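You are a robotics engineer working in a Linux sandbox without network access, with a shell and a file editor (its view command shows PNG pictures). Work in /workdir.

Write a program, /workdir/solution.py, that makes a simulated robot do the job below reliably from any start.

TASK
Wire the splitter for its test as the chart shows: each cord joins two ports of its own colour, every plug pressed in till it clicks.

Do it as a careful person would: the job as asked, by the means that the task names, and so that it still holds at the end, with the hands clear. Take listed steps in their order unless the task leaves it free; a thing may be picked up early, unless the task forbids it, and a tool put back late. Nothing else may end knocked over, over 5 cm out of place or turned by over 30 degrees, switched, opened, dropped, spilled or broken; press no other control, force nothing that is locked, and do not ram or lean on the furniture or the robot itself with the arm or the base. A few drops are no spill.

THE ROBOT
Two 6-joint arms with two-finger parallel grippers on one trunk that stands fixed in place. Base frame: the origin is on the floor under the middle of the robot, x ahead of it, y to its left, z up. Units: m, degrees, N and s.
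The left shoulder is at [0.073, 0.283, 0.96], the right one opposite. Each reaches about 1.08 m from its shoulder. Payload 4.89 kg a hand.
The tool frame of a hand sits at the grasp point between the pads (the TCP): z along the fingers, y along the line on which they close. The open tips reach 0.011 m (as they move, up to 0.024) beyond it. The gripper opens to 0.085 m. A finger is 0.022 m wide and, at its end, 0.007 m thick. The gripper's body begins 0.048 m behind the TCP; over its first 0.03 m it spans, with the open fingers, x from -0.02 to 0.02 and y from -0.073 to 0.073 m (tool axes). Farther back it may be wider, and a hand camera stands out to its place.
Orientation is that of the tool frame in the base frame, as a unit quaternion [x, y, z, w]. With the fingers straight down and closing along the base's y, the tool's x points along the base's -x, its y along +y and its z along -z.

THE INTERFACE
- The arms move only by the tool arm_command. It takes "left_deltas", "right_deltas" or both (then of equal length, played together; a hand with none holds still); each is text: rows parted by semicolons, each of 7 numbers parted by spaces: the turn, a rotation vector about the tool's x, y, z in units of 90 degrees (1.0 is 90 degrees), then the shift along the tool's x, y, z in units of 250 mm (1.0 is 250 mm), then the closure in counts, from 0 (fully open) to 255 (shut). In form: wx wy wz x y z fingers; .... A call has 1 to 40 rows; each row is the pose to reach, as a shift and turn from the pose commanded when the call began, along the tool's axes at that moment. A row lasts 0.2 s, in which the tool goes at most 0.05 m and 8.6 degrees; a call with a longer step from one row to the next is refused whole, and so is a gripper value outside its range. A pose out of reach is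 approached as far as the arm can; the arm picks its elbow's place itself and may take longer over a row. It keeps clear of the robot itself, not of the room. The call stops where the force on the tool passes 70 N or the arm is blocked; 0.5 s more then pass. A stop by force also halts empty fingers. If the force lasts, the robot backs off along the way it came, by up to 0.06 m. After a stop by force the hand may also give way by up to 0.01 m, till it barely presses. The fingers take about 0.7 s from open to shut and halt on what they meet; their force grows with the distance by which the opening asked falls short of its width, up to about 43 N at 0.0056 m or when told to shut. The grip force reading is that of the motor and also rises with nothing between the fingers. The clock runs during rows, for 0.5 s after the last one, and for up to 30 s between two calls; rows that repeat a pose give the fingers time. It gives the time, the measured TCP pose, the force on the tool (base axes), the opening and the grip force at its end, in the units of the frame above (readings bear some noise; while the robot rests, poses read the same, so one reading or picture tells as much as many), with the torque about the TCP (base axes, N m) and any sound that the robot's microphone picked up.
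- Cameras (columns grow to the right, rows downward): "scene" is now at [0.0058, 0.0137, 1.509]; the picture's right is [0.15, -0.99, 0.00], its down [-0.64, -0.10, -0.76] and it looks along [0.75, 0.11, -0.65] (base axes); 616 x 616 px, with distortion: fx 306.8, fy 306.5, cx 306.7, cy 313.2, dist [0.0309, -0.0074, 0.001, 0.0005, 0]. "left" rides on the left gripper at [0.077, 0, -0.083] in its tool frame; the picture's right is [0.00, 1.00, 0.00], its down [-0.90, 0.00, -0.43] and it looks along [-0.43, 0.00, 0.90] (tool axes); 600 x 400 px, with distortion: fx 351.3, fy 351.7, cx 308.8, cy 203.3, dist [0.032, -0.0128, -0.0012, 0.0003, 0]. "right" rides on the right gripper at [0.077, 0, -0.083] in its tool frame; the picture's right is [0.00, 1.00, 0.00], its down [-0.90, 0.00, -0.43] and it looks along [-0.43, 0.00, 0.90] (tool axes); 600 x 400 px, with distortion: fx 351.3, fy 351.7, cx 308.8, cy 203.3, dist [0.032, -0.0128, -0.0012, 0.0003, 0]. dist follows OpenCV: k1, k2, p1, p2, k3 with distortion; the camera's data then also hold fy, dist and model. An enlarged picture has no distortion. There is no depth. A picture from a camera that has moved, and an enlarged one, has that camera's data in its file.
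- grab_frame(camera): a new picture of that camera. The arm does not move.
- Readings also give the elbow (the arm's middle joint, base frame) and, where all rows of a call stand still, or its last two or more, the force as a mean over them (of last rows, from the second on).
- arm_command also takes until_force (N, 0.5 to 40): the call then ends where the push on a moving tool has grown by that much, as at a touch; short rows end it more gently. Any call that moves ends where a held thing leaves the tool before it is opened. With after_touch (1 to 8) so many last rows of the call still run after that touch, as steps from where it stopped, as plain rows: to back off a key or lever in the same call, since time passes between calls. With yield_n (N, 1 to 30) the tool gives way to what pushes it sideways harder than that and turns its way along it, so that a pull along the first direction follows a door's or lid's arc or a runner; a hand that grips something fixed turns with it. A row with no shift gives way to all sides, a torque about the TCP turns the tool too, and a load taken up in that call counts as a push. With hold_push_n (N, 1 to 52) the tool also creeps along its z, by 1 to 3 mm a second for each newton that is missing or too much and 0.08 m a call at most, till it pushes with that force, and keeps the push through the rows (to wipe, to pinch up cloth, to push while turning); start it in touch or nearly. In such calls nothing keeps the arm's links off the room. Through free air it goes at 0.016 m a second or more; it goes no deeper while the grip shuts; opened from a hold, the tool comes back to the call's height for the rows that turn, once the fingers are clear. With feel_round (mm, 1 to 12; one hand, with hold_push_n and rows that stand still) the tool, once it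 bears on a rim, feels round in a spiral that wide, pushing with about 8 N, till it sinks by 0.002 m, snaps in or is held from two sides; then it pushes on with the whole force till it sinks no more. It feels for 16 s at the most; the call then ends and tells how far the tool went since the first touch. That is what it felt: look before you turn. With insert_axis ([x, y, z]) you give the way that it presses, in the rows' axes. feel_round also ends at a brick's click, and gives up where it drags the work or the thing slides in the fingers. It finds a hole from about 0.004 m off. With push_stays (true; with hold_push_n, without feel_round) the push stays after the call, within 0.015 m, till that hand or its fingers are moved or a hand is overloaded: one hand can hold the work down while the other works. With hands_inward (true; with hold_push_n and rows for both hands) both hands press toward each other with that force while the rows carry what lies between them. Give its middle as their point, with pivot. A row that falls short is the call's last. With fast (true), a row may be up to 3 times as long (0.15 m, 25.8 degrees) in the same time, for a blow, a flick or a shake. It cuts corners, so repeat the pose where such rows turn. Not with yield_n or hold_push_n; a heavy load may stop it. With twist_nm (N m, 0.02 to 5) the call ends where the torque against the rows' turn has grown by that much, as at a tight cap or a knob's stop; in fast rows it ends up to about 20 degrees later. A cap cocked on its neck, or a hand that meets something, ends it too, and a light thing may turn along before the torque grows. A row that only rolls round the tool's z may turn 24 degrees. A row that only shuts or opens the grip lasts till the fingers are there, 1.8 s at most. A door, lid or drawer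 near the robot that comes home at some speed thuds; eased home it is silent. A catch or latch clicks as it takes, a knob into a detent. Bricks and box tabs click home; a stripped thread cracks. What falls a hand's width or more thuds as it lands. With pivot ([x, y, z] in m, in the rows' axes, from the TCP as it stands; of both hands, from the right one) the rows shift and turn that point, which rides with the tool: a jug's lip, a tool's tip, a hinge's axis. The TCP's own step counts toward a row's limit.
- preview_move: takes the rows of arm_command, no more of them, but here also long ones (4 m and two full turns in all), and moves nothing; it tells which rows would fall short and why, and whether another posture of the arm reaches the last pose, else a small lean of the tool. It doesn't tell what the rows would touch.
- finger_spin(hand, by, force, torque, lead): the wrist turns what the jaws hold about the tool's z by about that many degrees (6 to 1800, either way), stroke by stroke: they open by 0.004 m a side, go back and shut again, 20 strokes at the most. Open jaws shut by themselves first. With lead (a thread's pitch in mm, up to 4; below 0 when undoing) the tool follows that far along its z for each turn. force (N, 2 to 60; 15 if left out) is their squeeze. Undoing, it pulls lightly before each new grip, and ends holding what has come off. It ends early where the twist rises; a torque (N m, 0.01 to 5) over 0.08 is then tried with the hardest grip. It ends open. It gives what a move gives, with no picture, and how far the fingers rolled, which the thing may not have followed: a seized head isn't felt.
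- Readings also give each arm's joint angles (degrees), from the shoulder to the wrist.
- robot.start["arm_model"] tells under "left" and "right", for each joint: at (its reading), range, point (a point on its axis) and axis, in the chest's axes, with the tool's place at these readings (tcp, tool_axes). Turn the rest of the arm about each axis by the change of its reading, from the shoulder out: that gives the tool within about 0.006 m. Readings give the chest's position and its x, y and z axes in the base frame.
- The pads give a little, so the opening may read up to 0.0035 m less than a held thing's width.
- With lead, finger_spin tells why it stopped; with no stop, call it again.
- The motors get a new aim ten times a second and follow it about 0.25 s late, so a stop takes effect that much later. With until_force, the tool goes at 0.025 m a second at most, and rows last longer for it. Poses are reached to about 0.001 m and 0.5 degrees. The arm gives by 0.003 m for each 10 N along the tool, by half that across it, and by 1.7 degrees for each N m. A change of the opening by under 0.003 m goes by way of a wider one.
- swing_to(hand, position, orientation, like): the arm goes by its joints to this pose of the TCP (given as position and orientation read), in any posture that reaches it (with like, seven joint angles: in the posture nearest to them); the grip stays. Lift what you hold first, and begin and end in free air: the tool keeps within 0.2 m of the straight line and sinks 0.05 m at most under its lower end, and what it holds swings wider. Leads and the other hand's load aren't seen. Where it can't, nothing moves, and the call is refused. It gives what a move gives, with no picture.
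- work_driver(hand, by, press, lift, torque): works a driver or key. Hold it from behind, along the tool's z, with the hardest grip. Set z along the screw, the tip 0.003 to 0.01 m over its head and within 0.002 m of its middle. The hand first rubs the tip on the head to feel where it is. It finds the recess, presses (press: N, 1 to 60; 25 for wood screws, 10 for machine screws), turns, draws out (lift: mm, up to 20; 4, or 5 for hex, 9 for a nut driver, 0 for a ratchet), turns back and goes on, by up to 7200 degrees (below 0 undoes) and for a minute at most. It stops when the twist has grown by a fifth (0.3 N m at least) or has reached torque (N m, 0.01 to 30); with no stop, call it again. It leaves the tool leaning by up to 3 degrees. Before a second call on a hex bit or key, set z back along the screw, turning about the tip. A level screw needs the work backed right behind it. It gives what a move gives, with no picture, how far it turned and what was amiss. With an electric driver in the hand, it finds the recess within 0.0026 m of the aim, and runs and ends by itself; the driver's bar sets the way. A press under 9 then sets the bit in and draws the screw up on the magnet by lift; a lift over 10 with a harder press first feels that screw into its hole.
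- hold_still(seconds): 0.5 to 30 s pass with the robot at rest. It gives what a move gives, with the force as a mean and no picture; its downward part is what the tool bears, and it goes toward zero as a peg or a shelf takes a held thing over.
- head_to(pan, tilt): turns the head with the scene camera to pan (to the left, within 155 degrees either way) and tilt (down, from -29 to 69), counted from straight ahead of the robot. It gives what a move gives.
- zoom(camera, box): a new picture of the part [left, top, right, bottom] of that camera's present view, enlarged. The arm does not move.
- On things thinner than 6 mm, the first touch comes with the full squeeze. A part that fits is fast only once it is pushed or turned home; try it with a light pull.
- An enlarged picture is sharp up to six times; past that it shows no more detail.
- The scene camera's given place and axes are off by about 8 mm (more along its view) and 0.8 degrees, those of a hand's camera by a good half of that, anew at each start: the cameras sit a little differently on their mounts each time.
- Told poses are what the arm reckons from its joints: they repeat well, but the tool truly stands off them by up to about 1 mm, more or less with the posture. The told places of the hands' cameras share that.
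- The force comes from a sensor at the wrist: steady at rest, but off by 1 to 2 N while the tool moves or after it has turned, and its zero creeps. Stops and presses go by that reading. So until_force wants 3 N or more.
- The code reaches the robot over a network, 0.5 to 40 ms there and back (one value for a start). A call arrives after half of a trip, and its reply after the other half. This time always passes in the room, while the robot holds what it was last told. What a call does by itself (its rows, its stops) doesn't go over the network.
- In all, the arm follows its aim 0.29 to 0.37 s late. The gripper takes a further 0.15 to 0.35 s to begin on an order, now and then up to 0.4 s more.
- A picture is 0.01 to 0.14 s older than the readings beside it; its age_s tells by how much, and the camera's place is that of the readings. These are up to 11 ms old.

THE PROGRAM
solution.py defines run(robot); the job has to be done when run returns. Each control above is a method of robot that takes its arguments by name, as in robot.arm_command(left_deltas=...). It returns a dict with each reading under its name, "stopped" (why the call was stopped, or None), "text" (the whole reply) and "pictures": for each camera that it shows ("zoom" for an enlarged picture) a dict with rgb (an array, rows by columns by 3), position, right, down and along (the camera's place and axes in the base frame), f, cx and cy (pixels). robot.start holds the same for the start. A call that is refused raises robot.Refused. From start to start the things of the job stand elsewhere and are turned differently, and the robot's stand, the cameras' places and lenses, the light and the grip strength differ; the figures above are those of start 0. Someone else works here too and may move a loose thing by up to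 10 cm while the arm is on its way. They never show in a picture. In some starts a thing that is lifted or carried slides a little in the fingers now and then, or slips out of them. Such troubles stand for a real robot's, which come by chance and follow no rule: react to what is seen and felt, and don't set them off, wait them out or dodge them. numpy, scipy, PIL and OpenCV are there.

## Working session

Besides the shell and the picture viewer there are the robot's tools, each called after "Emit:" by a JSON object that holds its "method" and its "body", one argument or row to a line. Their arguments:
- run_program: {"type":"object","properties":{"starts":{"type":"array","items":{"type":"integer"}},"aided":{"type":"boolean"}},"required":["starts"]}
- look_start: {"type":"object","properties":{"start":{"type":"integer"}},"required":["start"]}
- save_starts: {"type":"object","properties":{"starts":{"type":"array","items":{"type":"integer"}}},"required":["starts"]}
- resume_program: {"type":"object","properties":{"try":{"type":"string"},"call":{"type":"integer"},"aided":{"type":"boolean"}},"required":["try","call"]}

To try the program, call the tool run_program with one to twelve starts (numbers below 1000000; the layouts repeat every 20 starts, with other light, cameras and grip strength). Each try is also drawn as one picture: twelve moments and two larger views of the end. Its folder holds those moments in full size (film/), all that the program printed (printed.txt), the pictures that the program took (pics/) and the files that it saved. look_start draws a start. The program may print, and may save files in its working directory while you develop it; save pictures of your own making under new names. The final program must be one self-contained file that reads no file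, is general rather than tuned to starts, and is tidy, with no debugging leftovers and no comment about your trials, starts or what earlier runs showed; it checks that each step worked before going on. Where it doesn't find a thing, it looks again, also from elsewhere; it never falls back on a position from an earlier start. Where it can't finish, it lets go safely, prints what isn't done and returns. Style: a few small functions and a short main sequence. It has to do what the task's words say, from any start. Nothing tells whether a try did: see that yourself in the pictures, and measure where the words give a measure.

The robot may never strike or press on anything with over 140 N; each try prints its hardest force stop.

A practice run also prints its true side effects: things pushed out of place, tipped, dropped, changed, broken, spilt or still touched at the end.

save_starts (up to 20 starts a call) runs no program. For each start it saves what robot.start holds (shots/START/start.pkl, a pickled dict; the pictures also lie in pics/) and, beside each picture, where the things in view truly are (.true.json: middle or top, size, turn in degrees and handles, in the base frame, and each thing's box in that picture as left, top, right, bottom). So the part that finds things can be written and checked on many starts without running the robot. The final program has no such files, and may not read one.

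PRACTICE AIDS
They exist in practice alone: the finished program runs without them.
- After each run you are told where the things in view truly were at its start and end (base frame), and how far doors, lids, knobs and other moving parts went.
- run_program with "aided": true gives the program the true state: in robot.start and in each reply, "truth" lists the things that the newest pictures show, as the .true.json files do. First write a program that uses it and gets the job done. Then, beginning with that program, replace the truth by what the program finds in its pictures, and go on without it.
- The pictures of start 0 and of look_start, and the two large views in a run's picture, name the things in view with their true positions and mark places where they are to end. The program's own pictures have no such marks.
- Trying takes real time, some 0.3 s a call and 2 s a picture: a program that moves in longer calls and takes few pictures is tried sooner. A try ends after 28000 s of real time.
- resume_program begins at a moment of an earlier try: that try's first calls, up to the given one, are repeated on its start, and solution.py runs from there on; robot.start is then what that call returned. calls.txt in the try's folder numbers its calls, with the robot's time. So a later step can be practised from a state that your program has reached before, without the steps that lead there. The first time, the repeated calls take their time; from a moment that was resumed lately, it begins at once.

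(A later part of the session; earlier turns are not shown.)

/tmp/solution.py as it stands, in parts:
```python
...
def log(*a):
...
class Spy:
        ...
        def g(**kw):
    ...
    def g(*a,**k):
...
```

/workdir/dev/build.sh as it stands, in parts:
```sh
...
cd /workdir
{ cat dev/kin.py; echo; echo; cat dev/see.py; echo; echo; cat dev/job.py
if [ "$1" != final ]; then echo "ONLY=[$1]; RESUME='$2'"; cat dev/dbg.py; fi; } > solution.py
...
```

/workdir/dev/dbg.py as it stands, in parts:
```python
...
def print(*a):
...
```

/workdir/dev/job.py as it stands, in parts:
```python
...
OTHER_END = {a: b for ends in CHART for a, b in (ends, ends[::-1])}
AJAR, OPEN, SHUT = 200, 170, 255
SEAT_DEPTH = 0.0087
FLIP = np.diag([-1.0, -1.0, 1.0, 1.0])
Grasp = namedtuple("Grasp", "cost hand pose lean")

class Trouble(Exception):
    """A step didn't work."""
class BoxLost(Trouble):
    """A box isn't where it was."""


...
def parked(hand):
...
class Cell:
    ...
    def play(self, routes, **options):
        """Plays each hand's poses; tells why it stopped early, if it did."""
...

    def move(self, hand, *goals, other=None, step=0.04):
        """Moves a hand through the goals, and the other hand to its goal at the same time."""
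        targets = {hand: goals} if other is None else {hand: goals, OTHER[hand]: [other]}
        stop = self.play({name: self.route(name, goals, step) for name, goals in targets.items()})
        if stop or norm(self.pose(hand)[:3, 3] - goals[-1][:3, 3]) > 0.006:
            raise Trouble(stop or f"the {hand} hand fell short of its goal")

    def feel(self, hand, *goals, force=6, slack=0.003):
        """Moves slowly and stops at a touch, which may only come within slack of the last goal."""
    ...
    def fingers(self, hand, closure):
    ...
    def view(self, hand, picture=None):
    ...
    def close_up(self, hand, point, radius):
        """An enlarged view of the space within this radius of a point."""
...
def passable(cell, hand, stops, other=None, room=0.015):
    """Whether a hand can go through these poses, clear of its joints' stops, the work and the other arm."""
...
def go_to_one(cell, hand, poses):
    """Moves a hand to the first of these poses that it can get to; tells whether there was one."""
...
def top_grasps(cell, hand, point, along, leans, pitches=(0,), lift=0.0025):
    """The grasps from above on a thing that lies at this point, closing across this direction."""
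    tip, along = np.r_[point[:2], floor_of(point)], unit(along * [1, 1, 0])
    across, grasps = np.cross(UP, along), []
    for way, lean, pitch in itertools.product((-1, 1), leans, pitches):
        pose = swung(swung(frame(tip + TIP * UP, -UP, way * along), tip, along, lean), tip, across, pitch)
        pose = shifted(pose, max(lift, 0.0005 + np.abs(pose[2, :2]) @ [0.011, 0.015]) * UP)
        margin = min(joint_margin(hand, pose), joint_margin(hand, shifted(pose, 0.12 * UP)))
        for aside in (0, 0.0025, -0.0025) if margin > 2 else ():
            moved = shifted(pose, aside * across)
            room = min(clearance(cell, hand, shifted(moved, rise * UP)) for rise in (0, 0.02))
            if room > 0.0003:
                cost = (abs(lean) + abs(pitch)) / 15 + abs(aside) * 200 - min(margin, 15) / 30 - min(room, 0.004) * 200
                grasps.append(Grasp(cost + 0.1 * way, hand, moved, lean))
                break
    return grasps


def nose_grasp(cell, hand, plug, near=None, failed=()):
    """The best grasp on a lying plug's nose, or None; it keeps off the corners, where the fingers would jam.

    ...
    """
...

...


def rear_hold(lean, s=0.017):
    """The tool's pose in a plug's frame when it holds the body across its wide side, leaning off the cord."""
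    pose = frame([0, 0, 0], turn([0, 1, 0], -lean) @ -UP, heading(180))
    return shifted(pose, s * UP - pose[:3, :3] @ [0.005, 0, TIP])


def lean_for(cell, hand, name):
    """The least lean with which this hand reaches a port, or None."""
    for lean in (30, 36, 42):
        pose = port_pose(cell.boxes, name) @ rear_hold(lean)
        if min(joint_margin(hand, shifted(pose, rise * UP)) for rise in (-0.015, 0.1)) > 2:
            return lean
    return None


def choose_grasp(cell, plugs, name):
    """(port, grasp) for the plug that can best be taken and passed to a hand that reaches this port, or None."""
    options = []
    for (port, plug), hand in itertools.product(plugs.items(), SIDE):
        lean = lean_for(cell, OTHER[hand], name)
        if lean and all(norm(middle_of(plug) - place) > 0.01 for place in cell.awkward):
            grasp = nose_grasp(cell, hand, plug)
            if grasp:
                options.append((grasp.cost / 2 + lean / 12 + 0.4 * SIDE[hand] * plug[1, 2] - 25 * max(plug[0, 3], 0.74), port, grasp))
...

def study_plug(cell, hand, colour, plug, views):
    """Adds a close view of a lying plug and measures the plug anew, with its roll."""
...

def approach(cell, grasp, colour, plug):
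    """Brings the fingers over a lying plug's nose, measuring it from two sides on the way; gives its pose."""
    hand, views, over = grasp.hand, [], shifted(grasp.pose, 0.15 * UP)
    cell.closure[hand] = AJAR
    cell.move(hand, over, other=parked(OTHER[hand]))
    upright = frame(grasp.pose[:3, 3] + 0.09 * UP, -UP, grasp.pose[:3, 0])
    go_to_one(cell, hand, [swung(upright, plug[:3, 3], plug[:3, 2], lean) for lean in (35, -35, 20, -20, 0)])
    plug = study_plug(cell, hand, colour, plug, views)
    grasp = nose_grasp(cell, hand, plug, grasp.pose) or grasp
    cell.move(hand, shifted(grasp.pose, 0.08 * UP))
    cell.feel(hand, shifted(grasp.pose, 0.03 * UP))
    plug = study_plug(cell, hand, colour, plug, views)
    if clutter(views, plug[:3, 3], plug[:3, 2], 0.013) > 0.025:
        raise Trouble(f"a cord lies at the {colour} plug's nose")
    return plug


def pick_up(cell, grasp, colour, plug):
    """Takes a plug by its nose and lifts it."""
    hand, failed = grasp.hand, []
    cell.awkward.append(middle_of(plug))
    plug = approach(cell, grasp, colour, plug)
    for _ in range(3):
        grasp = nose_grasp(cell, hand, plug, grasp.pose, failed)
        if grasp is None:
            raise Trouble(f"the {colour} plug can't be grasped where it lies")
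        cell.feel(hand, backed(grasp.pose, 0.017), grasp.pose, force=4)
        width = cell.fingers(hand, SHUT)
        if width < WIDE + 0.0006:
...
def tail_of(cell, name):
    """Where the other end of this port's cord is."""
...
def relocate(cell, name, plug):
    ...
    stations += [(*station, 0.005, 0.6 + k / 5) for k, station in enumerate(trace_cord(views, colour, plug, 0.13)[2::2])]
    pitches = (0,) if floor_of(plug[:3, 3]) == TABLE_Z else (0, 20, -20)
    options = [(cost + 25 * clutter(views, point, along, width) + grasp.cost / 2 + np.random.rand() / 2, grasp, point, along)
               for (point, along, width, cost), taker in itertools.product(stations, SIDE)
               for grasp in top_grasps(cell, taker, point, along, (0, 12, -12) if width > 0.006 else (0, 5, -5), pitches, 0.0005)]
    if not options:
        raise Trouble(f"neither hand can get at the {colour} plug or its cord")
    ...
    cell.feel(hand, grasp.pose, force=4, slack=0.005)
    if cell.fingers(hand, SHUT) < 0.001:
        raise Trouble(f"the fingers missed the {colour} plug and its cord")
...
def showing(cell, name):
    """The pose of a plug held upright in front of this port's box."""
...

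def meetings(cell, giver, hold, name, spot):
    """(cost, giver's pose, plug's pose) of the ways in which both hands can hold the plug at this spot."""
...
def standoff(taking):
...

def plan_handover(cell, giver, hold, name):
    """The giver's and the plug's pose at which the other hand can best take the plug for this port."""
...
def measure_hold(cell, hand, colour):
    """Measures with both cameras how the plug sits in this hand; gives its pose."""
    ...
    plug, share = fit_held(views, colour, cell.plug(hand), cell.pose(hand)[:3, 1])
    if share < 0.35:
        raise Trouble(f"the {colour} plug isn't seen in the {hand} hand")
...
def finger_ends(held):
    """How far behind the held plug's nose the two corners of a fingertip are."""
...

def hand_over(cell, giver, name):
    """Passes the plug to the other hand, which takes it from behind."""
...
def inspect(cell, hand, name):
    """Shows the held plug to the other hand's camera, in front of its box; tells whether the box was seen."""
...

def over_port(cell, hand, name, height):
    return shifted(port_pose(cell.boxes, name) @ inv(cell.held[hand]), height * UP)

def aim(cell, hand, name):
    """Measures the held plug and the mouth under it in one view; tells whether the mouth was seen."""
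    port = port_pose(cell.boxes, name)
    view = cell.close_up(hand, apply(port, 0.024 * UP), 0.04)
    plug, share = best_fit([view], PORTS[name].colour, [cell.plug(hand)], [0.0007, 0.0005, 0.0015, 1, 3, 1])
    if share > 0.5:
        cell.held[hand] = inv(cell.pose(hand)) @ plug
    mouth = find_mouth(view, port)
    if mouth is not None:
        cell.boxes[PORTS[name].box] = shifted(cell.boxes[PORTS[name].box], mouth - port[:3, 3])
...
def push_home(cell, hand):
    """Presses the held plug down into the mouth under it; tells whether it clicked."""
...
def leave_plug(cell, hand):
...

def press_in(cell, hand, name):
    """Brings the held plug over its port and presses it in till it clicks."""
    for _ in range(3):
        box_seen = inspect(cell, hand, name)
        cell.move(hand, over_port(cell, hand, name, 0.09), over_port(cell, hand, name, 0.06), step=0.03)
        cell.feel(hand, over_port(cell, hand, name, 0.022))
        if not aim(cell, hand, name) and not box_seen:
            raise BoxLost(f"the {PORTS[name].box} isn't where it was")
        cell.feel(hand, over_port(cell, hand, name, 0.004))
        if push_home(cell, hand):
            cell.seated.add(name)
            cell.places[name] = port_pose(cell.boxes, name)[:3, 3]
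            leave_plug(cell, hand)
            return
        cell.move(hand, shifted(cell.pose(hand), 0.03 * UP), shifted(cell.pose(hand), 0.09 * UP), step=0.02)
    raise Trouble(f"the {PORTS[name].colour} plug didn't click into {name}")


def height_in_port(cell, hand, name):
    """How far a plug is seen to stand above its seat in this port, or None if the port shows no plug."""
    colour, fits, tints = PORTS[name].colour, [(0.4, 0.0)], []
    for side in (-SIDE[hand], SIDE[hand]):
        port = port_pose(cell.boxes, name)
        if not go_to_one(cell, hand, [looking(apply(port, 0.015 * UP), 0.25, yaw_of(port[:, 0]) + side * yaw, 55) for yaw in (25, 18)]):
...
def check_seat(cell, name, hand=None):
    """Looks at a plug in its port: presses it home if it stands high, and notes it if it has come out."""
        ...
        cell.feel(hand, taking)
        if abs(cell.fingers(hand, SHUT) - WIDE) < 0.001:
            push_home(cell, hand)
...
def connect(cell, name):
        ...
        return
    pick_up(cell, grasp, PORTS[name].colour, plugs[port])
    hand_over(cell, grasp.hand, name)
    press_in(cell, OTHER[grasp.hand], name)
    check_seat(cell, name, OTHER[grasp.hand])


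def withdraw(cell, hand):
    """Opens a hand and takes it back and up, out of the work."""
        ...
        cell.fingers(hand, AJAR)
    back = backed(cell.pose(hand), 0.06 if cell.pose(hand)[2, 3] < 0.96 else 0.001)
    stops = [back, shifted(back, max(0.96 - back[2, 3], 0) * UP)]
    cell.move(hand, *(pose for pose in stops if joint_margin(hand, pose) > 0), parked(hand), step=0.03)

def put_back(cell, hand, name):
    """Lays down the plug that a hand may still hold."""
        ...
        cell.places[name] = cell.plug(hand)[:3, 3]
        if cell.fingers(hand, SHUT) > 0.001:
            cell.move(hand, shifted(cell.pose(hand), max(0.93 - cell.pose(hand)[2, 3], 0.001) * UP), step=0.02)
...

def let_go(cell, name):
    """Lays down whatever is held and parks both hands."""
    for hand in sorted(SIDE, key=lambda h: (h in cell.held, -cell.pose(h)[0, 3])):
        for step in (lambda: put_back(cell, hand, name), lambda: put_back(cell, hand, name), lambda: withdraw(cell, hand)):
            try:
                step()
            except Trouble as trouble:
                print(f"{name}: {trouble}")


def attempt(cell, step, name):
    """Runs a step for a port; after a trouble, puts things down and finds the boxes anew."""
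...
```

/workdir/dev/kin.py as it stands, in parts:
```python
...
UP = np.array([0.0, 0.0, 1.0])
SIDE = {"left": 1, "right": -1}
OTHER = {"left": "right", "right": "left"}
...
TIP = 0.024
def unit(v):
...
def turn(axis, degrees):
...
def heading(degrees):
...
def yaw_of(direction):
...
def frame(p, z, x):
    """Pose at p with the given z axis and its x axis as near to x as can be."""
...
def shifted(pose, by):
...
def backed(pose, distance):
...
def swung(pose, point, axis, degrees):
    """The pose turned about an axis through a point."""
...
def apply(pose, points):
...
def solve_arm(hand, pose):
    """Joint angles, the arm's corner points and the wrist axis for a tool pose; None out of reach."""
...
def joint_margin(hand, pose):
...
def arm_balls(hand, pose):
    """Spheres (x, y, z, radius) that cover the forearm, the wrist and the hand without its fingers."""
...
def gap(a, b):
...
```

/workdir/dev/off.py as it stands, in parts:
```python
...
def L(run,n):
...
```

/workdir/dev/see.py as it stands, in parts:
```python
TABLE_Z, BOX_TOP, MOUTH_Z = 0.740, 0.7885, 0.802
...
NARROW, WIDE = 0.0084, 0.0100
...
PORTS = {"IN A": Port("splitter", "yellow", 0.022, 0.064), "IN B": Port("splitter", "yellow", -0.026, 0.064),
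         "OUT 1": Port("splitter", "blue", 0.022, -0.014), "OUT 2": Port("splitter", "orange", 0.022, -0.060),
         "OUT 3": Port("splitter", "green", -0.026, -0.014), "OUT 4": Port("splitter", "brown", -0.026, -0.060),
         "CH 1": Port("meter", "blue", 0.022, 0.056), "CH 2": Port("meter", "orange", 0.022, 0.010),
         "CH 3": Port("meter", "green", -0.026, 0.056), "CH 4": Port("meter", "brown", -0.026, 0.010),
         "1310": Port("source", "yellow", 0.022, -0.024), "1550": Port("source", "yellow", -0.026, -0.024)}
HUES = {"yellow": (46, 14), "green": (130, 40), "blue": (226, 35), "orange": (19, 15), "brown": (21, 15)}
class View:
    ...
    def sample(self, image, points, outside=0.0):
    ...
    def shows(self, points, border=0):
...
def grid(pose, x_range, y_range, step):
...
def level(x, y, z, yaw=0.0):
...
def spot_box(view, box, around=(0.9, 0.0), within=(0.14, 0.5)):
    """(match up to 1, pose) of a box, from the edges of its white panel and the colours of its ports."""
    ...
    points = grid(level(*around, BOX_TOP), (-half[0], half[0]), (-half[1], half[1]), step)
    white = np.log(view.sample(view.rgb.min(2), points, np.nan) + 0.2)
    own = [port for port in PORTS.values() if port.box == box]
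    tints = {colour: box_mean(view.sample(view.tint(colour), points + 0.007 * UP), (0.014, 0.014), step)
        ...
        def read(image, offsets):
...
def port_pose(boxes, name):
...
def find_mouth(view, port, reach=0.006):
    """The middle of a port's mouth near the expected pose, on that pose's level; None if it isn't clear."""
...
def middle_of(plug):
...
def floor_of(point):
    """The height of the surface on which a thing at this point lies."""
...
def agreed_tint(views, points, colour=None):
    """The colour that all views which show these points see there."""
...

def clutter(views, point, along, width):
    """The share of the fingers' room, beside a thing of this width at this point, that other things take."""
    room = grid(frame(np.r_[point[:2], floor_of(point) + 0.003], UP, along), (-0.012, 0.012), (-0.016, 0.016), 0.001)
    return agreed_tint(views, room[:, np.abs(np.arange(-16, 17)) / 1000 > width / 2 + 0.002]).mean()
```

View /tmp/m.png

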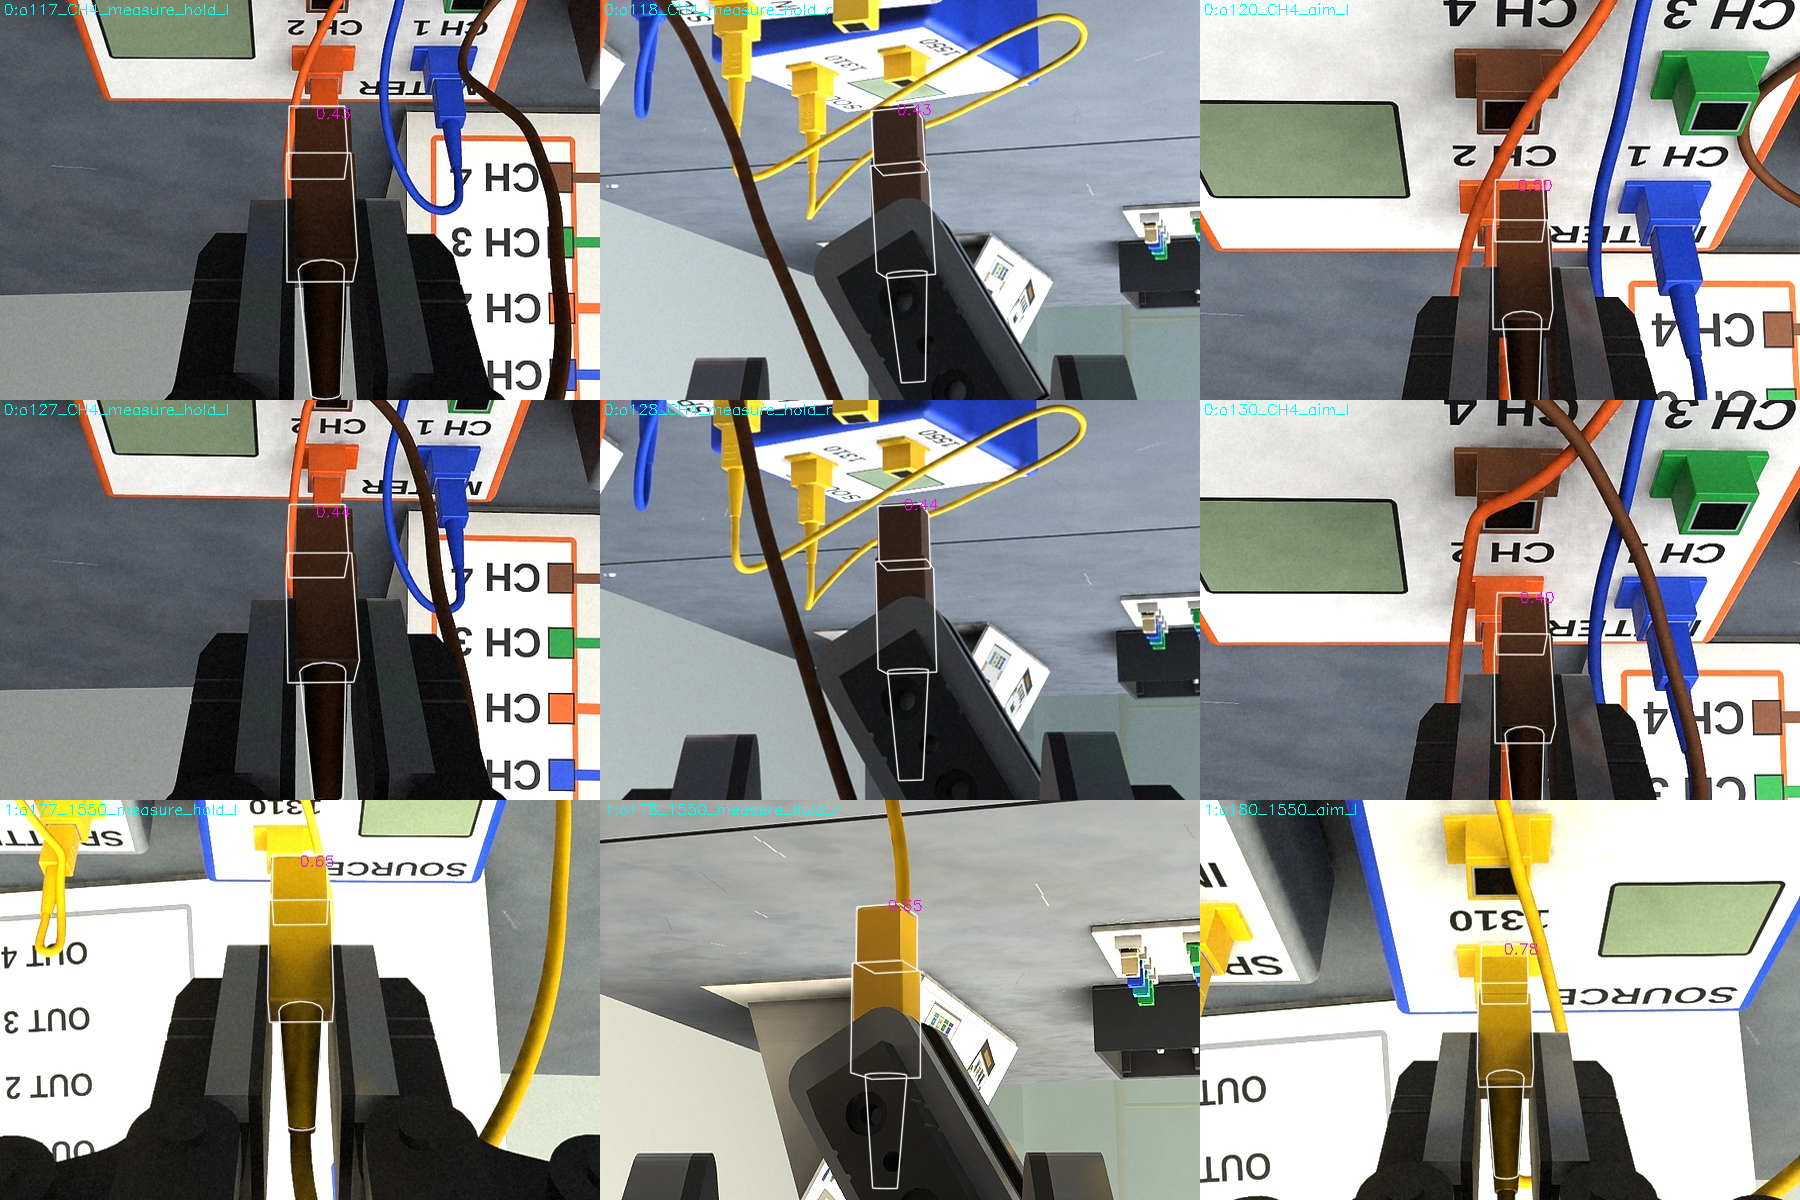

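```bash
cd /workdir; python3 - <<'E'
import re,glob,collections
D=collections.defaultdict(list)
for d in sorted(glob.glob('runs/015_start*')):
    for l in open(d+'/log.txt'):
        m=re.search(r'\[(\d+) .*fit \d+_(\w+?)_(measure_hold|aim|study_plug)_\w (\S+) \((\S+)\)',l)
        if m and not (d.endswith('3') and int(m[1])>370):
            col={'1310':'y','1550':'y','INA':'y','INB':'y'}.get(m[2]) or m[2][-1]
            D[m[3],col].append((float(m[4]),m[5]))
for k in sorted(D): print(k,sorted(x[0] for x in D[k]))
print([x[1] for k in D if k[0]=='aim' for x in D[k]])
E
grep -h ' mouth' runs/015_start[013]/log.txt | awk '{print $NF}' | tr '\n' ' '; grep -h 'first touch' runs/015_start[013]/log.txt | sed 's/.*touch: //' | tr '\n' ' '
```

```text
('aim', '1') [0.6, 0.62, 0.66, 0.67, 0.7, 0.72]
('aim', '2') [0.57, 0.6, 0.82, 0.89, 0.95, 0.99, 1.0]
('aim', '3') [0.45, 0.57, 0.61, 0.62, 0.72, 0.81]
('aim', '4') [0.37, 0.4, 0.5, 0.56, 0.59, 0.6, 0.72]
('aim', 'y') [0.61, 0.75, 0.75, 0.75, 0.77, 0.78, 0.81, 0.82, 0.86, 0.94, 0.99]
('measure_hold', '1') [0.55, 0.56, 0.57, 0.57, 0.59, 0.6, 0.63, 0.71, 0.82, 0.85, 0.87, 0.87]
('measure_hold', '2') [0.48, 0.51, 0.57, 0.58, 0.6, 0.66, 0.66, 0.67, 0.69, 0.72, 0.74, 0.75, 0.83, 0.89, 0.91]
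('measure_hold', '3') [0.54, 0.54, 0.54, 0.55, 0.55, 0.65, 0.72, 0.75, 0.78, 0.79, 0.8, 0.83, 0.89]
('measure_hold', '4') [0.43, 0.43, 0.44, 0.45, 0.48, 0.51, 0.57, 0.61, 0.67, 0.68, 0.68, 0.73, 0.75, 0.75]
('measure_hold', 'y') [0.56, 0.61, 0.62, 0.62, 0.62, 0.65, 0.66, 0.68, 0.68, 0.68, 0.69, 0.69, 0.69, 0.72, 0.72, 0.72, 0.76, 0.77, 0.78, 0.8, 0.81, 0.81, 0.87]
('study_plug', '1') [0.89, 0.95, 0.95, 0.95, 0.97, 0.97, 1.0, 1.0, 1.0, 1.0, 1.0, 1.0]
('study_plug', '2') [0.23, 0.29, 0.34, 0.37, 0.71, 0.72, 0.74, 0.74, 0.74, 0.78, 0.85, 0.86, 0.89, 0.94, 0.94, 0.95, 0.95, 0.97, 0.98, 0.99, 0.99, 1.0, 1.0]
('study_plug', '3') [0.88, 0.94, 0.94, 0.94, 0.98, 0.98, 0.99, 0.99, 0.99, 1.0, 1.0, 1.0, 1.0, 1.0]
('study_plug', '4') [0.95, 0.95, 0.95, 0.95, 0.96, 0.96, 0.96, 0.97, 0.97, 0.98, 1.0, 1.0, 1.0, 1.0]
('study_plug', 'y') [0.76, 0.79, 0.83, 0.84, 0.86, 0.86, 0.87, 0.87, 0.9, 0.9, 0.91, 0.91, 0.91, 0.91, 0.91, 0.93, 0.94, 0.94, 0.95, 0.95, 0.95, 0.95, 0.95, 0.98, 0.98, 0.98, 0.98, 0.99, 1.0, 1.0]
['0.2,0.3,0.1', '0.4,0.0,0.1', '-0.6,0.2,-2.8', '-0.8,0.1,-2.2', '0.5,-0.2,-0.4', '-0.2,-0.1,0.2', '-0.7,-0.1,-1.9', '-1.1,-0.3,-2.7', '0.6,0.0,0.6', '0.4,-0.1,0.2', '0.5,0.0,-0.1', '0.2,0.1,-0.6', '0.2,-0.0,-0.1', '0.0,-0.0,-0.5', '0.2,0.2,-0.0', '0.2,-0.1,-0.2', '0.1,0.1,-0.3', '0.1,0.3,-0.4', '0.2,-0.1,0.1', '0.1,0.1,-0.5', '0.1,0.0,0.1', '0.2,-0.2,0.2', '0.1,0.0,-0.4', '0.0,0.1,-0.5', '-0.8,0.6,-1.9', '-0.1,0.2,-0.2', '-0.9,0.3,-3.7', '0.0,-0.4,-1.1', '-0.7,-0.2,-3.6', '0.1,-0.3,-0.1', '-0.9,0.1,-4.4', '0.1,-0.0,-0.2', '0.2,-0.0,-0.1', '0.4,0.2,-0.1', '-0.0,-0.1,0.2', '0.6,-0.1,-0.2', '0.1,-0.1,0.0']
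(-0.6,0.0,0.0) (0.2,0.2,0.0) (0.0,0.2,0.0) (-0.1,0.3,0.0) (0.3,0.3,0.0) (-0.2,0.1,0.0) (-0.4,-0.4,0.0) (0.1,-0.0,0.0) (0.3,0.1,0.0) (-0.3,-0.4,0.0) (5.9,-0.4,0.0) (0.1,0.4,0.0) (-0.0,-0.1,0.0) (0.6,-0.5,0.0) (0.0,0.0,0.0) (-0.6,-0.1,0.0) (0.7,-0.1,0.0) (0.2,-0.0,0.0) (0.2,-0.0,0.0) (-1.2,0.0,0.0) (0.8,-0.7,0.0) (0.3,-0.4,0.0) (1.1,0.2,0.0) (0.5,0.2,0.0) (-1.2,0.1,0.0) (-0.0,-0.1,0.0) (-0.2,-0.1,0.0) (1.1,-0.1,0.0) (0.3,0.0,0.0) (-1.3,0.2,0.0) [-0.0009, -0.0001, -0.0078]'] [-0.0009, 0.0003, -0.0079]'] [-0.0006, 0.0001, -0.0076]'] [-0.0006, -0.0002, -0.0078]'] [-0.0008, 0.0002, -0.008]'] [-0.0009, 0.0006, -0.0079]'] [-0.0015, -0.0015, -0.01]'] [-0.0006, -0.0001, -0.0081]'] [-0.0004, 0.0001, -0.008]'] [-0.0007, -0.0002, -0.0077]'] [-0.0008, -0.0002, -0.0081]'] [-0.001, 0.0, -0.0079]'] [-0.0008, -0.0004, -0.0076]'] [-0.0005, 0.0001, -0.0077]'] [-0.0009, 0.0002, -0.0077]'] [-0.0008, 0.0003, -0.0075]'] [-0.0005, 0.0003, -0.0076]'] [-0.0009, 0.0003, -0.0076]'] [-0.0008, 0.0, -0.0074]'] [-0.0021, 0.0, -0.0084]'] [-0.0009, -0.0003, -0.0076]'] [-0.0005, -0.0002, -0.0078]'] [-0.0008, 0.0003, -0.0083]'] [-0.0008, 0.0004, -0.0076]'] [-0.0006, 0.0001, -0.0078]'] [-0.0008, -0.0003, -0.0079]'] [-0.0007, 0.0003, -0.0079]'] [-0.0003, -0.0008, -0.009]'] [-0.0011, 0.0003, -0.0078]'] [-0.0009, 0.0002, -0.0077]'] [-0.001, 0.0001, -0.008]'] [-0.0008, 0.0002, -0.008]'] [-0.0007, -0.0002, -0.0079]'] 
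```

```bash
cd /workdir; cp dev/job.py dev/job_v2.py; cp dev/see.py dev/see_v2.py; python3 - <<'E'
import re
s=open('dev/job.py').read()
def sub(a,b):
    global s
    assert s.count(a)==1,(s.count(a),a); s=s.replace(a,b)
def fn(name,new):
    global s
    m=re.search(r'^def '+name+r'\(.*?(?=^\n\n(?:def|class) |\Z)',s,re.S|re.M); assert m,name
    s=s[:m.start()]+(new.strip('\n')+'\n' if new else '')+s[m.end()+(0 if new else 2):]
sub('''SEAT_DEPTH = 0.0087
''','''SEAT_DEPTH = 0.0087
NOSE, REAR = 0.0, 0.028  # how far behind a plug's tip the fingers take it from the table
''')
sub('"cost hand pose lean")','"cost hand pose lean end")')
sub('''    def move(self, hand, *goals, other=None, step=0.04):
        """Moves a hand through the goals, and the other hand to its goal at the same time."""
        targets = {hand: goals} if other is None else {hand: goals, OTHER[hand]: [other]}
        stop = self.play({name: self.route(name, goals, step) for name, goals in targets.items()})
        if stop or norm(self.pose(hand)[:3, 3] - goals[-1][:3, 3]) > 0.006:
''','''    def kept_apart(self, routes):
        """The routes, played together or else one after the other, so that the arms don't meet."""
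        for waiting in (None, *routes):
            timed = {hand: [self.pose(hand)] * len(routes.get(OTHER[hand], ())) * (hand == waiting) + route
                     for hand, route in routes.items()}
            left, right = ([arm_balls(hand, pose) for pose in [self.pose(hand)] + timed.get(hand, [])] for hand in SIDE)
            gaps = [gap(left[min(k, len(left) - 1)], right[min(k, len(right) - 1)]) for k in range(max(len(left), len(right)))]
            if min(gaps) > min(gaps[0] - 0.003, 0.003 if len(routes) == 1 else 0.03):
                return timed
        raise Trouble("the arms are in each other's way")

    def move(self, hand, *goals, other=None, step=0.04):
        """Moves a hand through the goals, and the other hand to its goal."""
        targets = {hand: goals} if other is None else {hand: goals, OTHER[hand]: [other]}
        stop = self.play(self.kept_apart({name: self.route(name, goals, step) for name, goals in targets.items()}))
        if stop or norm(self.pose(hand)[:3, 3] - goals[-1][:3, 3]) > 0.012:
''')
sub("Grasp(cost + 0.1 * way, hand, moved, lean))","Grasp(cost + 0.1 * way, hand, moved, lean, None))")
fn('nose_grasp','')
fn('rear_hold','''
def rear_hold(lean, s=0.017):
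    """The tool's pose in a plug's frame when it holds the body across its wide side, leaning off the cord."""
    pose = frame([0, 0, 0], turn([0, 1, 0], -lean) @ -UP, heading(180))
    return shifted(pose, s * UP - pose[:3, :3] @ [0.005, 0, TIP])


def nose_hold(edge):
    """The tool's pose in a plug's frame when it holds the nose across its narrow side, up to this edge."""
    return frame([0, 0.005 - TIP, edge - 0.011], heading(90), -UP)


def squarely(width, end):
    """Whether the fingers' opening shows a grip across the nose's narrow side or the rear's wide side."""
    return 0.0068 < width < NARROW + 0.00055 if end == NOSE else abs(width - WIDE) < 0.0008
''')
fn('choose_grasp','''
def plug_grasps(cell, name, plug, ends=(NOSE, REAR)):
    """Grasps on a lying plug that lead to this port. They keep off the corners, where the fingers would jam.

    A plug taken by its nose is pressed in by the other hand, one taken by its rear by the same hand.
    """
    grasps = []
    for hand, end in itertools.product(SIDE, ends):
        lean = lean_for(cell, OTHER[hand] if end == NOSE else hand, name)
        for grasp in top_grasps(cell, hand, apply(plug, end * UP), plug[:3, 2], (0, 8, -8, 15, -15)) if lean else ():
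            roll = np.degrees(np.arccos(min(abs(grasp.pose[:3, 1] @ plug[:3, 0]), 1)))
            margin = 50 - roll if end == NOSE else roll - 50
            if margin > -10:
                grasps.append(grasp._replace(cost=grasp.cost + max(28 - margin, 0) / 8 + lean / 6, end=end))
    return grasps


def choose_grasp(cell, plugs, name):
    """(port, grasp) for the plug that can best be taken, however it is rolled, or None."""
    options = [(grasp.cost / 2 + 30 * grasp.end + 0.4 * SIDE[grasp.hand] * plug[1, 2] - 25 * max(plug[0, 3], 0.74), port, grasp)
               for port, plug in plugs.items() if all(norm(middle_of(plug) - place) > 0.01 for place in cell.awkward)
               for roll in (0, 90) for grasp in plug_grasps(cell, name, swung(plug, plug[:3, 3], plug[:3, 2], roll))]
    return min(options, key=lambda option: option[0])[1:] if options else None
''')
fn('approach','''
def approach(cell, grasp, colour, plug):
    """Brings a hand over a lying plug, measuring it from two sides; gives its pose and its ends that lie clear."""
    hand, views, across = grasp.hand, [], unit(grasp.pose[:3, 0] * [1, 1, 0])
    cell.closure[hand] = AJAR
    cell.move(hand, shifted(grasp.pose, 0.15 * UP), other=parked(OTHER[hand]))
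    for heights, leans in (((0.11,), (35, -35, 20, -20, 0)), ((0.085, 0.11, 0.14), (0,))):
        go_to_one(cell, hand, [swung(frame(middle_of(plug) + height * UP - 0.02 * across, -UP, across), plug[:3, 3], across, lean)
                               for height in heights for lean in leans])
        plug = study_plug(cell, hand, colour, plug, views)
    return plug, [end for end in (NOSE, REAR) if clutter(views, apply(plug, end * UP), plug[:3, 2], 0.013) < 0.025]


def grip(cell, grasp, plug):
    """Lowers a hand and shuts it on a plug; if the grip isn't square, opens it again. Gives the width felt."""
    hand = grasp.hand
    cell.move(hand, shifted(backed(grasp.pose, 0.017), 0.035 * UP))
    cell.feel(hand, backed(grasp.pose, 0.017), grasp.pose, force=4)
    width = cell.fingers(hand, SHUT)
    if squarely(width, grasp.end):
        seen = inv(cell.pose(hand)) @ plug
        held = frame(seen[:3, 3] * [1, 0, 1], seen[:3, 2] * [1, 0, 1], heading(90))
        cell.held[hand] = swung(held, held[:3, 3], held[:3, 2], 0 if grasp.end == NOSE else 90)
    else:
        cell.fingers(hand, AJAR)
        cell.move(hand, backed(grasp.pose, 0.017), shifted(backed(grasp.pose, 0.017), 0.035 * UP), step=0.02)
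    return width
''')
fn('pick_up','''
def pick_up(cell, name, plug, grasp):
    """Takes a lying plug by the end that suits its roll and lifts it; gives the grasp."""
    colour, failed = PORTS[name].colour, []
    cell.awkward.append(middle_of(plug))
    plug, ends = approach(cell, grasp, colour, plug)

    def at_hand(g):
        return g.hand == grasp.hand and g.pose[:3, 0] @ grasp.pose[:3, 0] > 0

    def cost(g):
        return g.cost + 4 * (not at_hand(g)) + sum(3 - abs(g.lean - f.lean) / 8 for f in failed if f.end == g.end)

    for _ in range(4):
        best = min(plug_grasps(cell, name, plug, ends), key=cost, default=None)
        if best is None:
            raise Trouble(f"the {colour} plug can't be grasped where it lies")
        if not at_hand(best):
            cell.move(grasp.hand, shifted(grasp.pose, 0.15 * UP))
            grasp = best
            plug, ends = approach(cell, grasp, colour, plug)
            continue
        width = grip(cell, best, plug)
        if best.hand in cell.held:
            cell.awkward.clear()
            cell.move(best.hand, shifted(best.pose, 0.03 * UP), shifted(best.pose, 0.12 * UP), step=0.025)
            return best
        if width < 0.0068:
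            break
        failed.append(best)
        if width < WIDE + 0.0006:
            plug = frame(plug[:3, 3], plug[:3, 2], best.pose[:3, 2 if best.end == NOSE else 1])
    raise Trouble(f"the fingers didn't shut squarely on the {colour} plug")
''')
sub('''    pitches = (0,) if floor_of(plug[:3, 3]) == TABLE_Z else (0, 20, -20)
    options = [(cost + 25 * clutter(views, point, along, width) + grasp.cost / 2 + np.random.rand() / 2, grasp, point, along)
               for (point, along, width, cost), taker in itertools.product(stations, SIDE)
               for grasp in top_grasps(cell, taker, point, along, (0, 12, -12) if width > 0.006 else (0, 5, -5), pitches, 0.0005)]
''','''    options = []
    for point, along, width, cost in stations:
        cost += 25 * clutter(views, point, along, width)
        options += [(cost + grasp.cost + np.random.rand() / 2, grasp, point, along) for taker in SIDE for grasp in
                    top_grasps(cell, taker, point, along, (0, 12, -12) if width > 0.006 else (0, 5, -5), (0, 20, -20), 0.0005)]
''')
sub("if cell.fingers(hand, SHUT) < 0.001:","if cell.fingers(hand, SHUT) < 0.0004:")
sub("if cell.fingers(hand, SHUT) > 0.001:","if cell.fingers(hand, SHUT) > 0.0004:")
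fn('meetings','''
def meetings(cell, giver, hold, end, name, spot):
    """(cost, giver's pose, plug's pose) of the ways in which both hands can hold the plug at this spot.

    The cord has to hang away from the taker's fingers, or they would crush it.
    """
    taker = OTHER[giver]
    now = solve_arm(giver, cell.pose(giver))[0]
    goal = solve_arm(taker, parked(taker) if end == NOSE else port_pose(cell.boxes, name) @ hold)[0]
    hang = unit(3 * (tail_of(cell, name) - spot) * (OTHER_END[name] in cell.seated) - UP)
    for rise, azimuth, roll in itertools.product((-45, -30, -15, 0, 15, 30), range(0, 360, 15), range(0, 360, 15)):
        rear = np.cos(np.radians(rise)) * heading(azimuth) + np.sin(np.radians(rise)) * UP
        plug = frame(spot, rear, turn(rear, roll) @ UP)
        taking, away = plug @ hold, rear @ hang + 0.5 if end == NOSE else min(plug[:3, 0] @ hang, -plug[2, 0] + 0.1)
        if away < 0.42 or taking[2, 2] > 0.1 or taking[1, 2] * SIDE[taker] > 0.3 or joint_margin(taker, taking) < 6:
            continue
        for giving in (plug @ flip @ inv(cell.held[giver]) for flip in (np.eye(4), FLIP)):
            margin = min(joint_margin(giver, giving), joint_margin(taker, taking)) if giving[2, 2] < -0.1 else 0
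            if margin > 6:
                apart = gap(arm_balls(giver, giving), arm_balls(taker, taking))
                travel = np.abs(solve_arm(giver, giving)[0] - now).sum() + np.abs(solve_arm(taker, taking)[0] - goal).sum()
                cord = max(-rear @ hang, 0) - 2 * min(away, 0.75)
                if apart > 0.012:
                    yield travel / 300 + cord - min(margin, 20) / 20 - min(apart, 0.04) * 30, giving, plug
''')
fn('plan_handover','''
def plan_handover(cell, giver, hold, end, name):
    """The giver's and the plug's pose at which the other hand can best take the plug for this port."""
    taker = OTHER[giver]
    y = np.clip((tail_of(cell, name)[1] + port_pose(cell.boxes, name)[1, 3]) / 2, -0.14, 0.14)
    for spot in ([0.71, y, 0.90], [0.67, y / 2, 0.94], [0.65, 0, 0.98]):
        for _, giving, plug in sorted(meetings(cell, giver, hold, end, name, np.array(spot)), key=lambda plan: plan[0])[:40]:
            taking = plug @ hold
            if (passable(cell, giver, [cell.pose(giver), giving], room=0.03)
                    and passable(cell, taker, [parked(taker), standoff(taking), taking], giving, 0.03)
                    and passable(cell, giver, [giving, backed(giving, 0.09), parked(giver)], taking, 0.03)
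                    and (end == NOSE or passable(cell, taker, [taking, showing(cell, name) @ hold], room=0.03))):
                return giving, plug
    raise Trouble("no way to pass the plug from hand to hand")
''')
sub("    if share < 0.35:","    if share < 0.3:")
fn('hand_over','''
def free_hold(cell, giver, end, name):
    """The taker's pose in the plug's frame, at this end and clear of the giver's fingers."""
    near, far = sorted(finger_ends(cell.held[giver]))
    if near < 0.011 if end == NOSE else far > 0.0175:
        raise Trouble(f"the {PORTS[name].colour} plug sits too deep in the {giver} hand")
    if end == NOSE:
        return nose_hold(min(near - 0.004, 0.011))
    return rear_hold(lean_for(cell, OTHER[giver], name) or 42, max(far + 0.0055, 0.017))


def hand_over(cell, giver, end, name):
    """Passes the plug to the other hand, which takes it by this end; gives that hand."""
    taker, colour, hold = OTHER[giver], PORTS[name].colour, free_hold(cell, giver, end, name)
    giving, plug = plan_handover(cell, giver, hold, end, name)
    cell.move(giver, giving)
    cell.held[giver] = inv(giving) @ plug
    cell.closure[taker] = OPEN
    cell.move(taker, standoff(plug @ hold), backed(plug @ hold, 0.045))
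    plug = measure_hold(cell, giver, colour)
    taking = plug @ free_hold(cell, giver, end, name)
    cell.move(taker, backed(taking, 0.03), step=0.015)
    cell.feel(taker, taking)
    width = cell.fingers(taker, SHUT)
    if not squarely(width, end):
        raise Trouble(f"the {taker} hand shut to {width * 1000:.1f} mm on the {colour} plug")
    cell.held[taker] = inv(cell.pose(taker)) @ plug
    cell.fingers(giver, OPEN)
    cell.move(giver, backed(cell.pose(giver), 0.03), backed(cell.pose(giver), 0.09), parked(giver))
    return taker
''')
fn('over_port','''
def over_port(cell, hand, name, height, aside=0.0):
    return port_pose(cell.boxes, name) @ level(0, aside, height) @ inv(cell.held[hand])
''')
fn('aim','''
def aim(cell, hand, name):
    """Measures the mouth under the held plug; tells whether it was seen clear."""
    port = port_pose(cell.boxes, name)
    mouth = find_mouth(cell.close_up(hand, apply(port, 0.015 * UP), 0.035), port)
    if mouth is not None:
        cell.boxes[PORTS[name].box] = shifted(cell.boxes[PORTS[name].box], mouth - port[:3, 3])
    return mouth is not None
''')
fn('press_in','''
def press_in(cell, hand, name):
    """Brings the held plug over its port and presses it in till it clicks.

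    Where a cord may lie over the mouth, the plug comes in low from the side and brushes it away.
    """
    for trial in range(3):
        box_seen = inspect(cell, hand, name)
        cell.move(hand, over_port(cell, hand, name, 0.09), over_port(cell, hand, name, 0.06), step=0.03)
        cell.feel(hand, over_port(cell, hand, name, 0.022))
        clear = aim(cell, hand, name)
        if not clear and not box_seen:
            break
        aside = 0 if clear and trial == 0 else 0.014 * (-1) ** trial * SIDE[hand]
        cell.feel(hand, *(over_port(cell, hand, name, *place) for place in ((0.018, aside), (0.003, aside), (0.003, 0))), force=4)
        if push_home(cell, hand):
            cell.seated.add(name)
            cell.places[name] = port_pose(cell.boxes, name)[:3, 3]
            leave_plug(cell, hand)
            return
        cell.move(hand, shifted(cell.pose(hand), 0.03 * UP), shifted(cell.pose(hand), 0.09 * UP), step=0.02)
    raise BoxLost(f"the {PORTS[name].colour} plug didn't get into {name}")
''')
sub('"""A box isn\'t where it was."""','"""A box may not be where it was."""')
sub("if abs(cell.fingers(hand, SHUT) - WIDE) < 0.001:","if squarely(cell.fingers(hand, SHUT), REAR):")
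sub('''    pick_up(cell, grasp, PORTS[name].colour, plugs[port])
    hand_over(cell, grasp.hand, name)
    press_in(cell, OTHER[grasp.hand], name)
    check_seat(cell, name, OTHER[grasp.hand])
''','''    grasp = pick_up(cell, name, plugs[port], grasp)
    hand = grasp.hand if grasp.end == NOSE else hand_over(cell, grasp.hand, NOSE, name)
    hand = hand_over(cell, hand, REAR, name)
    press_in(cell, hand, name)
    check_seat(cell, name, hand)
''')
fn('let_go','''
def let_go(cell, name):
    """Lays down whatever is held and parks both hands."""
    first, second = sorted(SIDE, key=lambda h: (h in cell.held, -cell.pose(h)[0, 3]))
    for hand in (first, second, first):
        for step in (lambda: put_back(cell, hand, name), lambda: put_back(cell, hand, name), lambda: withdraw(cell, hand)):
            try:
                step()
            except Trouble as trouble:
                print(f"{name}: {trouble}")
''')
sub('''    back = backed(cell.pose(hand), 0.06 if cell.pose(hand)[2, 3] < 0.96 else 0.001)
    stops = [back, shifted(back, max(0.96 - back[2, 3], 0) * UP)]
''','''    if norm(cell.pose(hand) - parked(hand)) < 0.03:
        return
    back = backed(cell.pose(hand), 0.06 if cell.pose(hand)[2, 3] < 1.02 else 0.001)
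    stops = [back, shifted(back, max(0.96 - back[2, 3], 0) * UP)]
''')
open('dev/job.py','w').write(s)

s=open('dev/see.py').read()
sub('''    white = np.log(view.sample(view.rgb.min(2), points, np.nan) + 0.2)
''','''    white = ndimage.grey_closing(view.sample(view.rgb.min(2), points), 5)
    white = np.where(view.shows(points, 1), np.log(white + 0.2), np.nan)
''')
fn('clutter','''
def clutter(views, point, along, width):
    """The share of the fingers' room, beside a thing of this width at this point, that cords lie in or arch over."""
    room = grid(frame(np.r_[point[:2], floor_of(point) + 0.003], UP, along), (-0.012, 0.012), (-0.016, 0.016), 0.001)
    room = room[:, np.abs(np.arange(-16, 17)) / 1000 > width / 2 + 0.002]
    room = room + np.arange(0, 0.025, 0.003)[:, None, None, None] * UP
    return np.max([agreed_tint(views, room, colour) for colour in HUES], (0, 1)).mean()
''')
open('dev/see.py','w').write(s)
E
cat > /tmp/t7.py <<'E'
exec(open('/workdir/dev/off.py').read())
import re
for run in ('015_start0','015_start1','015_start3'):
    out=[]
    fs=sorted(glob.glob(f'/workdir/runs/{run}/[0-9]*.pkl'))
    for i,f in enumerate(fs[1:-1],1):
        if '_f_' in f and ('measure_hold' in fs[i-1] and 'aim' in fs[i+1] or 'height' in fs[i-1] and 'height' in fs[i+1]):
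            n=int(f.split('/')[-1][:3]); v=L(run,n); tag=f.split('/')[-1].split('_')[1]
            box='source' if tag[0]=='1' else 'meter' if tag[:2]=='CH' else 'splitter'
            B=v.c['boxes'][box]; m,p=spot_box(v,box,B[:2,3],(.11,.11)); d=inv(B)@p
            out.append(f'{n}{box[:2]} {m:.2f}({d[0,3]*1e3:.0f},{d[1,3]*1e3:.0f},{yaw_of(d[:3,0]):.0f})')
    print(run,' '.join(out))
E
time python3 /tmp/t7.py
```

```text
015_start0 22so 0.95(1,0,0) 49sp 0.98(1,-0,0) 60me 1.00(1,0,-0) 71sp 0.95(0,0,0) 82me 1.00(1,0,0) 108sp 0.80(0,0,0) 119me 0.96(1,-1,-0) 129me 0.97(0,0,-0) 140sp 0.80(1,1,0) 151me 0.94(0,-1,-0) 162sp 0.90(1,0,0) 173so 0.84(1,-0,-1) 184sp 0.88(1,-1,-0) 192sp 0.75(-0,1,0) 196sp 0.75(5,-0,0) 199sp 0.74(7,0,0)
015_start1 22so 0.82(0,0,0) 33sp 0.88(1,-0,-0) 44me 1.00(1,-0,-0) 55sp 0.95(1,-1,0) 66me 1.00(1,-0,-1) 77sp 0.76(1,-0,1) 108sp 0.77(-1,1,1) 135me 0.97(0,0,0) 146sp 0.88(0,1,1) 157me 0.93(0,0,0) 168sp 0.86(-1,0,1) 179so 0.85(0,0,0) 190sp 0.84(0,0,0) 193sp 0.80(1,1,0) 200sp 0.83(1,-5,1) 205sp 0.78(-1,1,0) 224sp 0.73(-55,8,-29) 227sp 0.75(1,0,-0) 283sp 0.74(1,0,0)
015_start3 22so 0.97(1,0,0) 33sp 0.95(1,0,0) 44me 0.95(0,0,0) 55sp 0.94(-1,-0,0) 66me 0.91(-1,-0,0) 77sp 0.71(0,0,0) 88me 0.88(1,0,0) 99sp 0.79(-0,0,0) 110me 0.88(-2,-0,0) 226sp 0.15(-1,-2,3) 231sp 0.41(1,0,0)
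real	0m13.222s
user	0m12.080s
sys	0m1.268s
```

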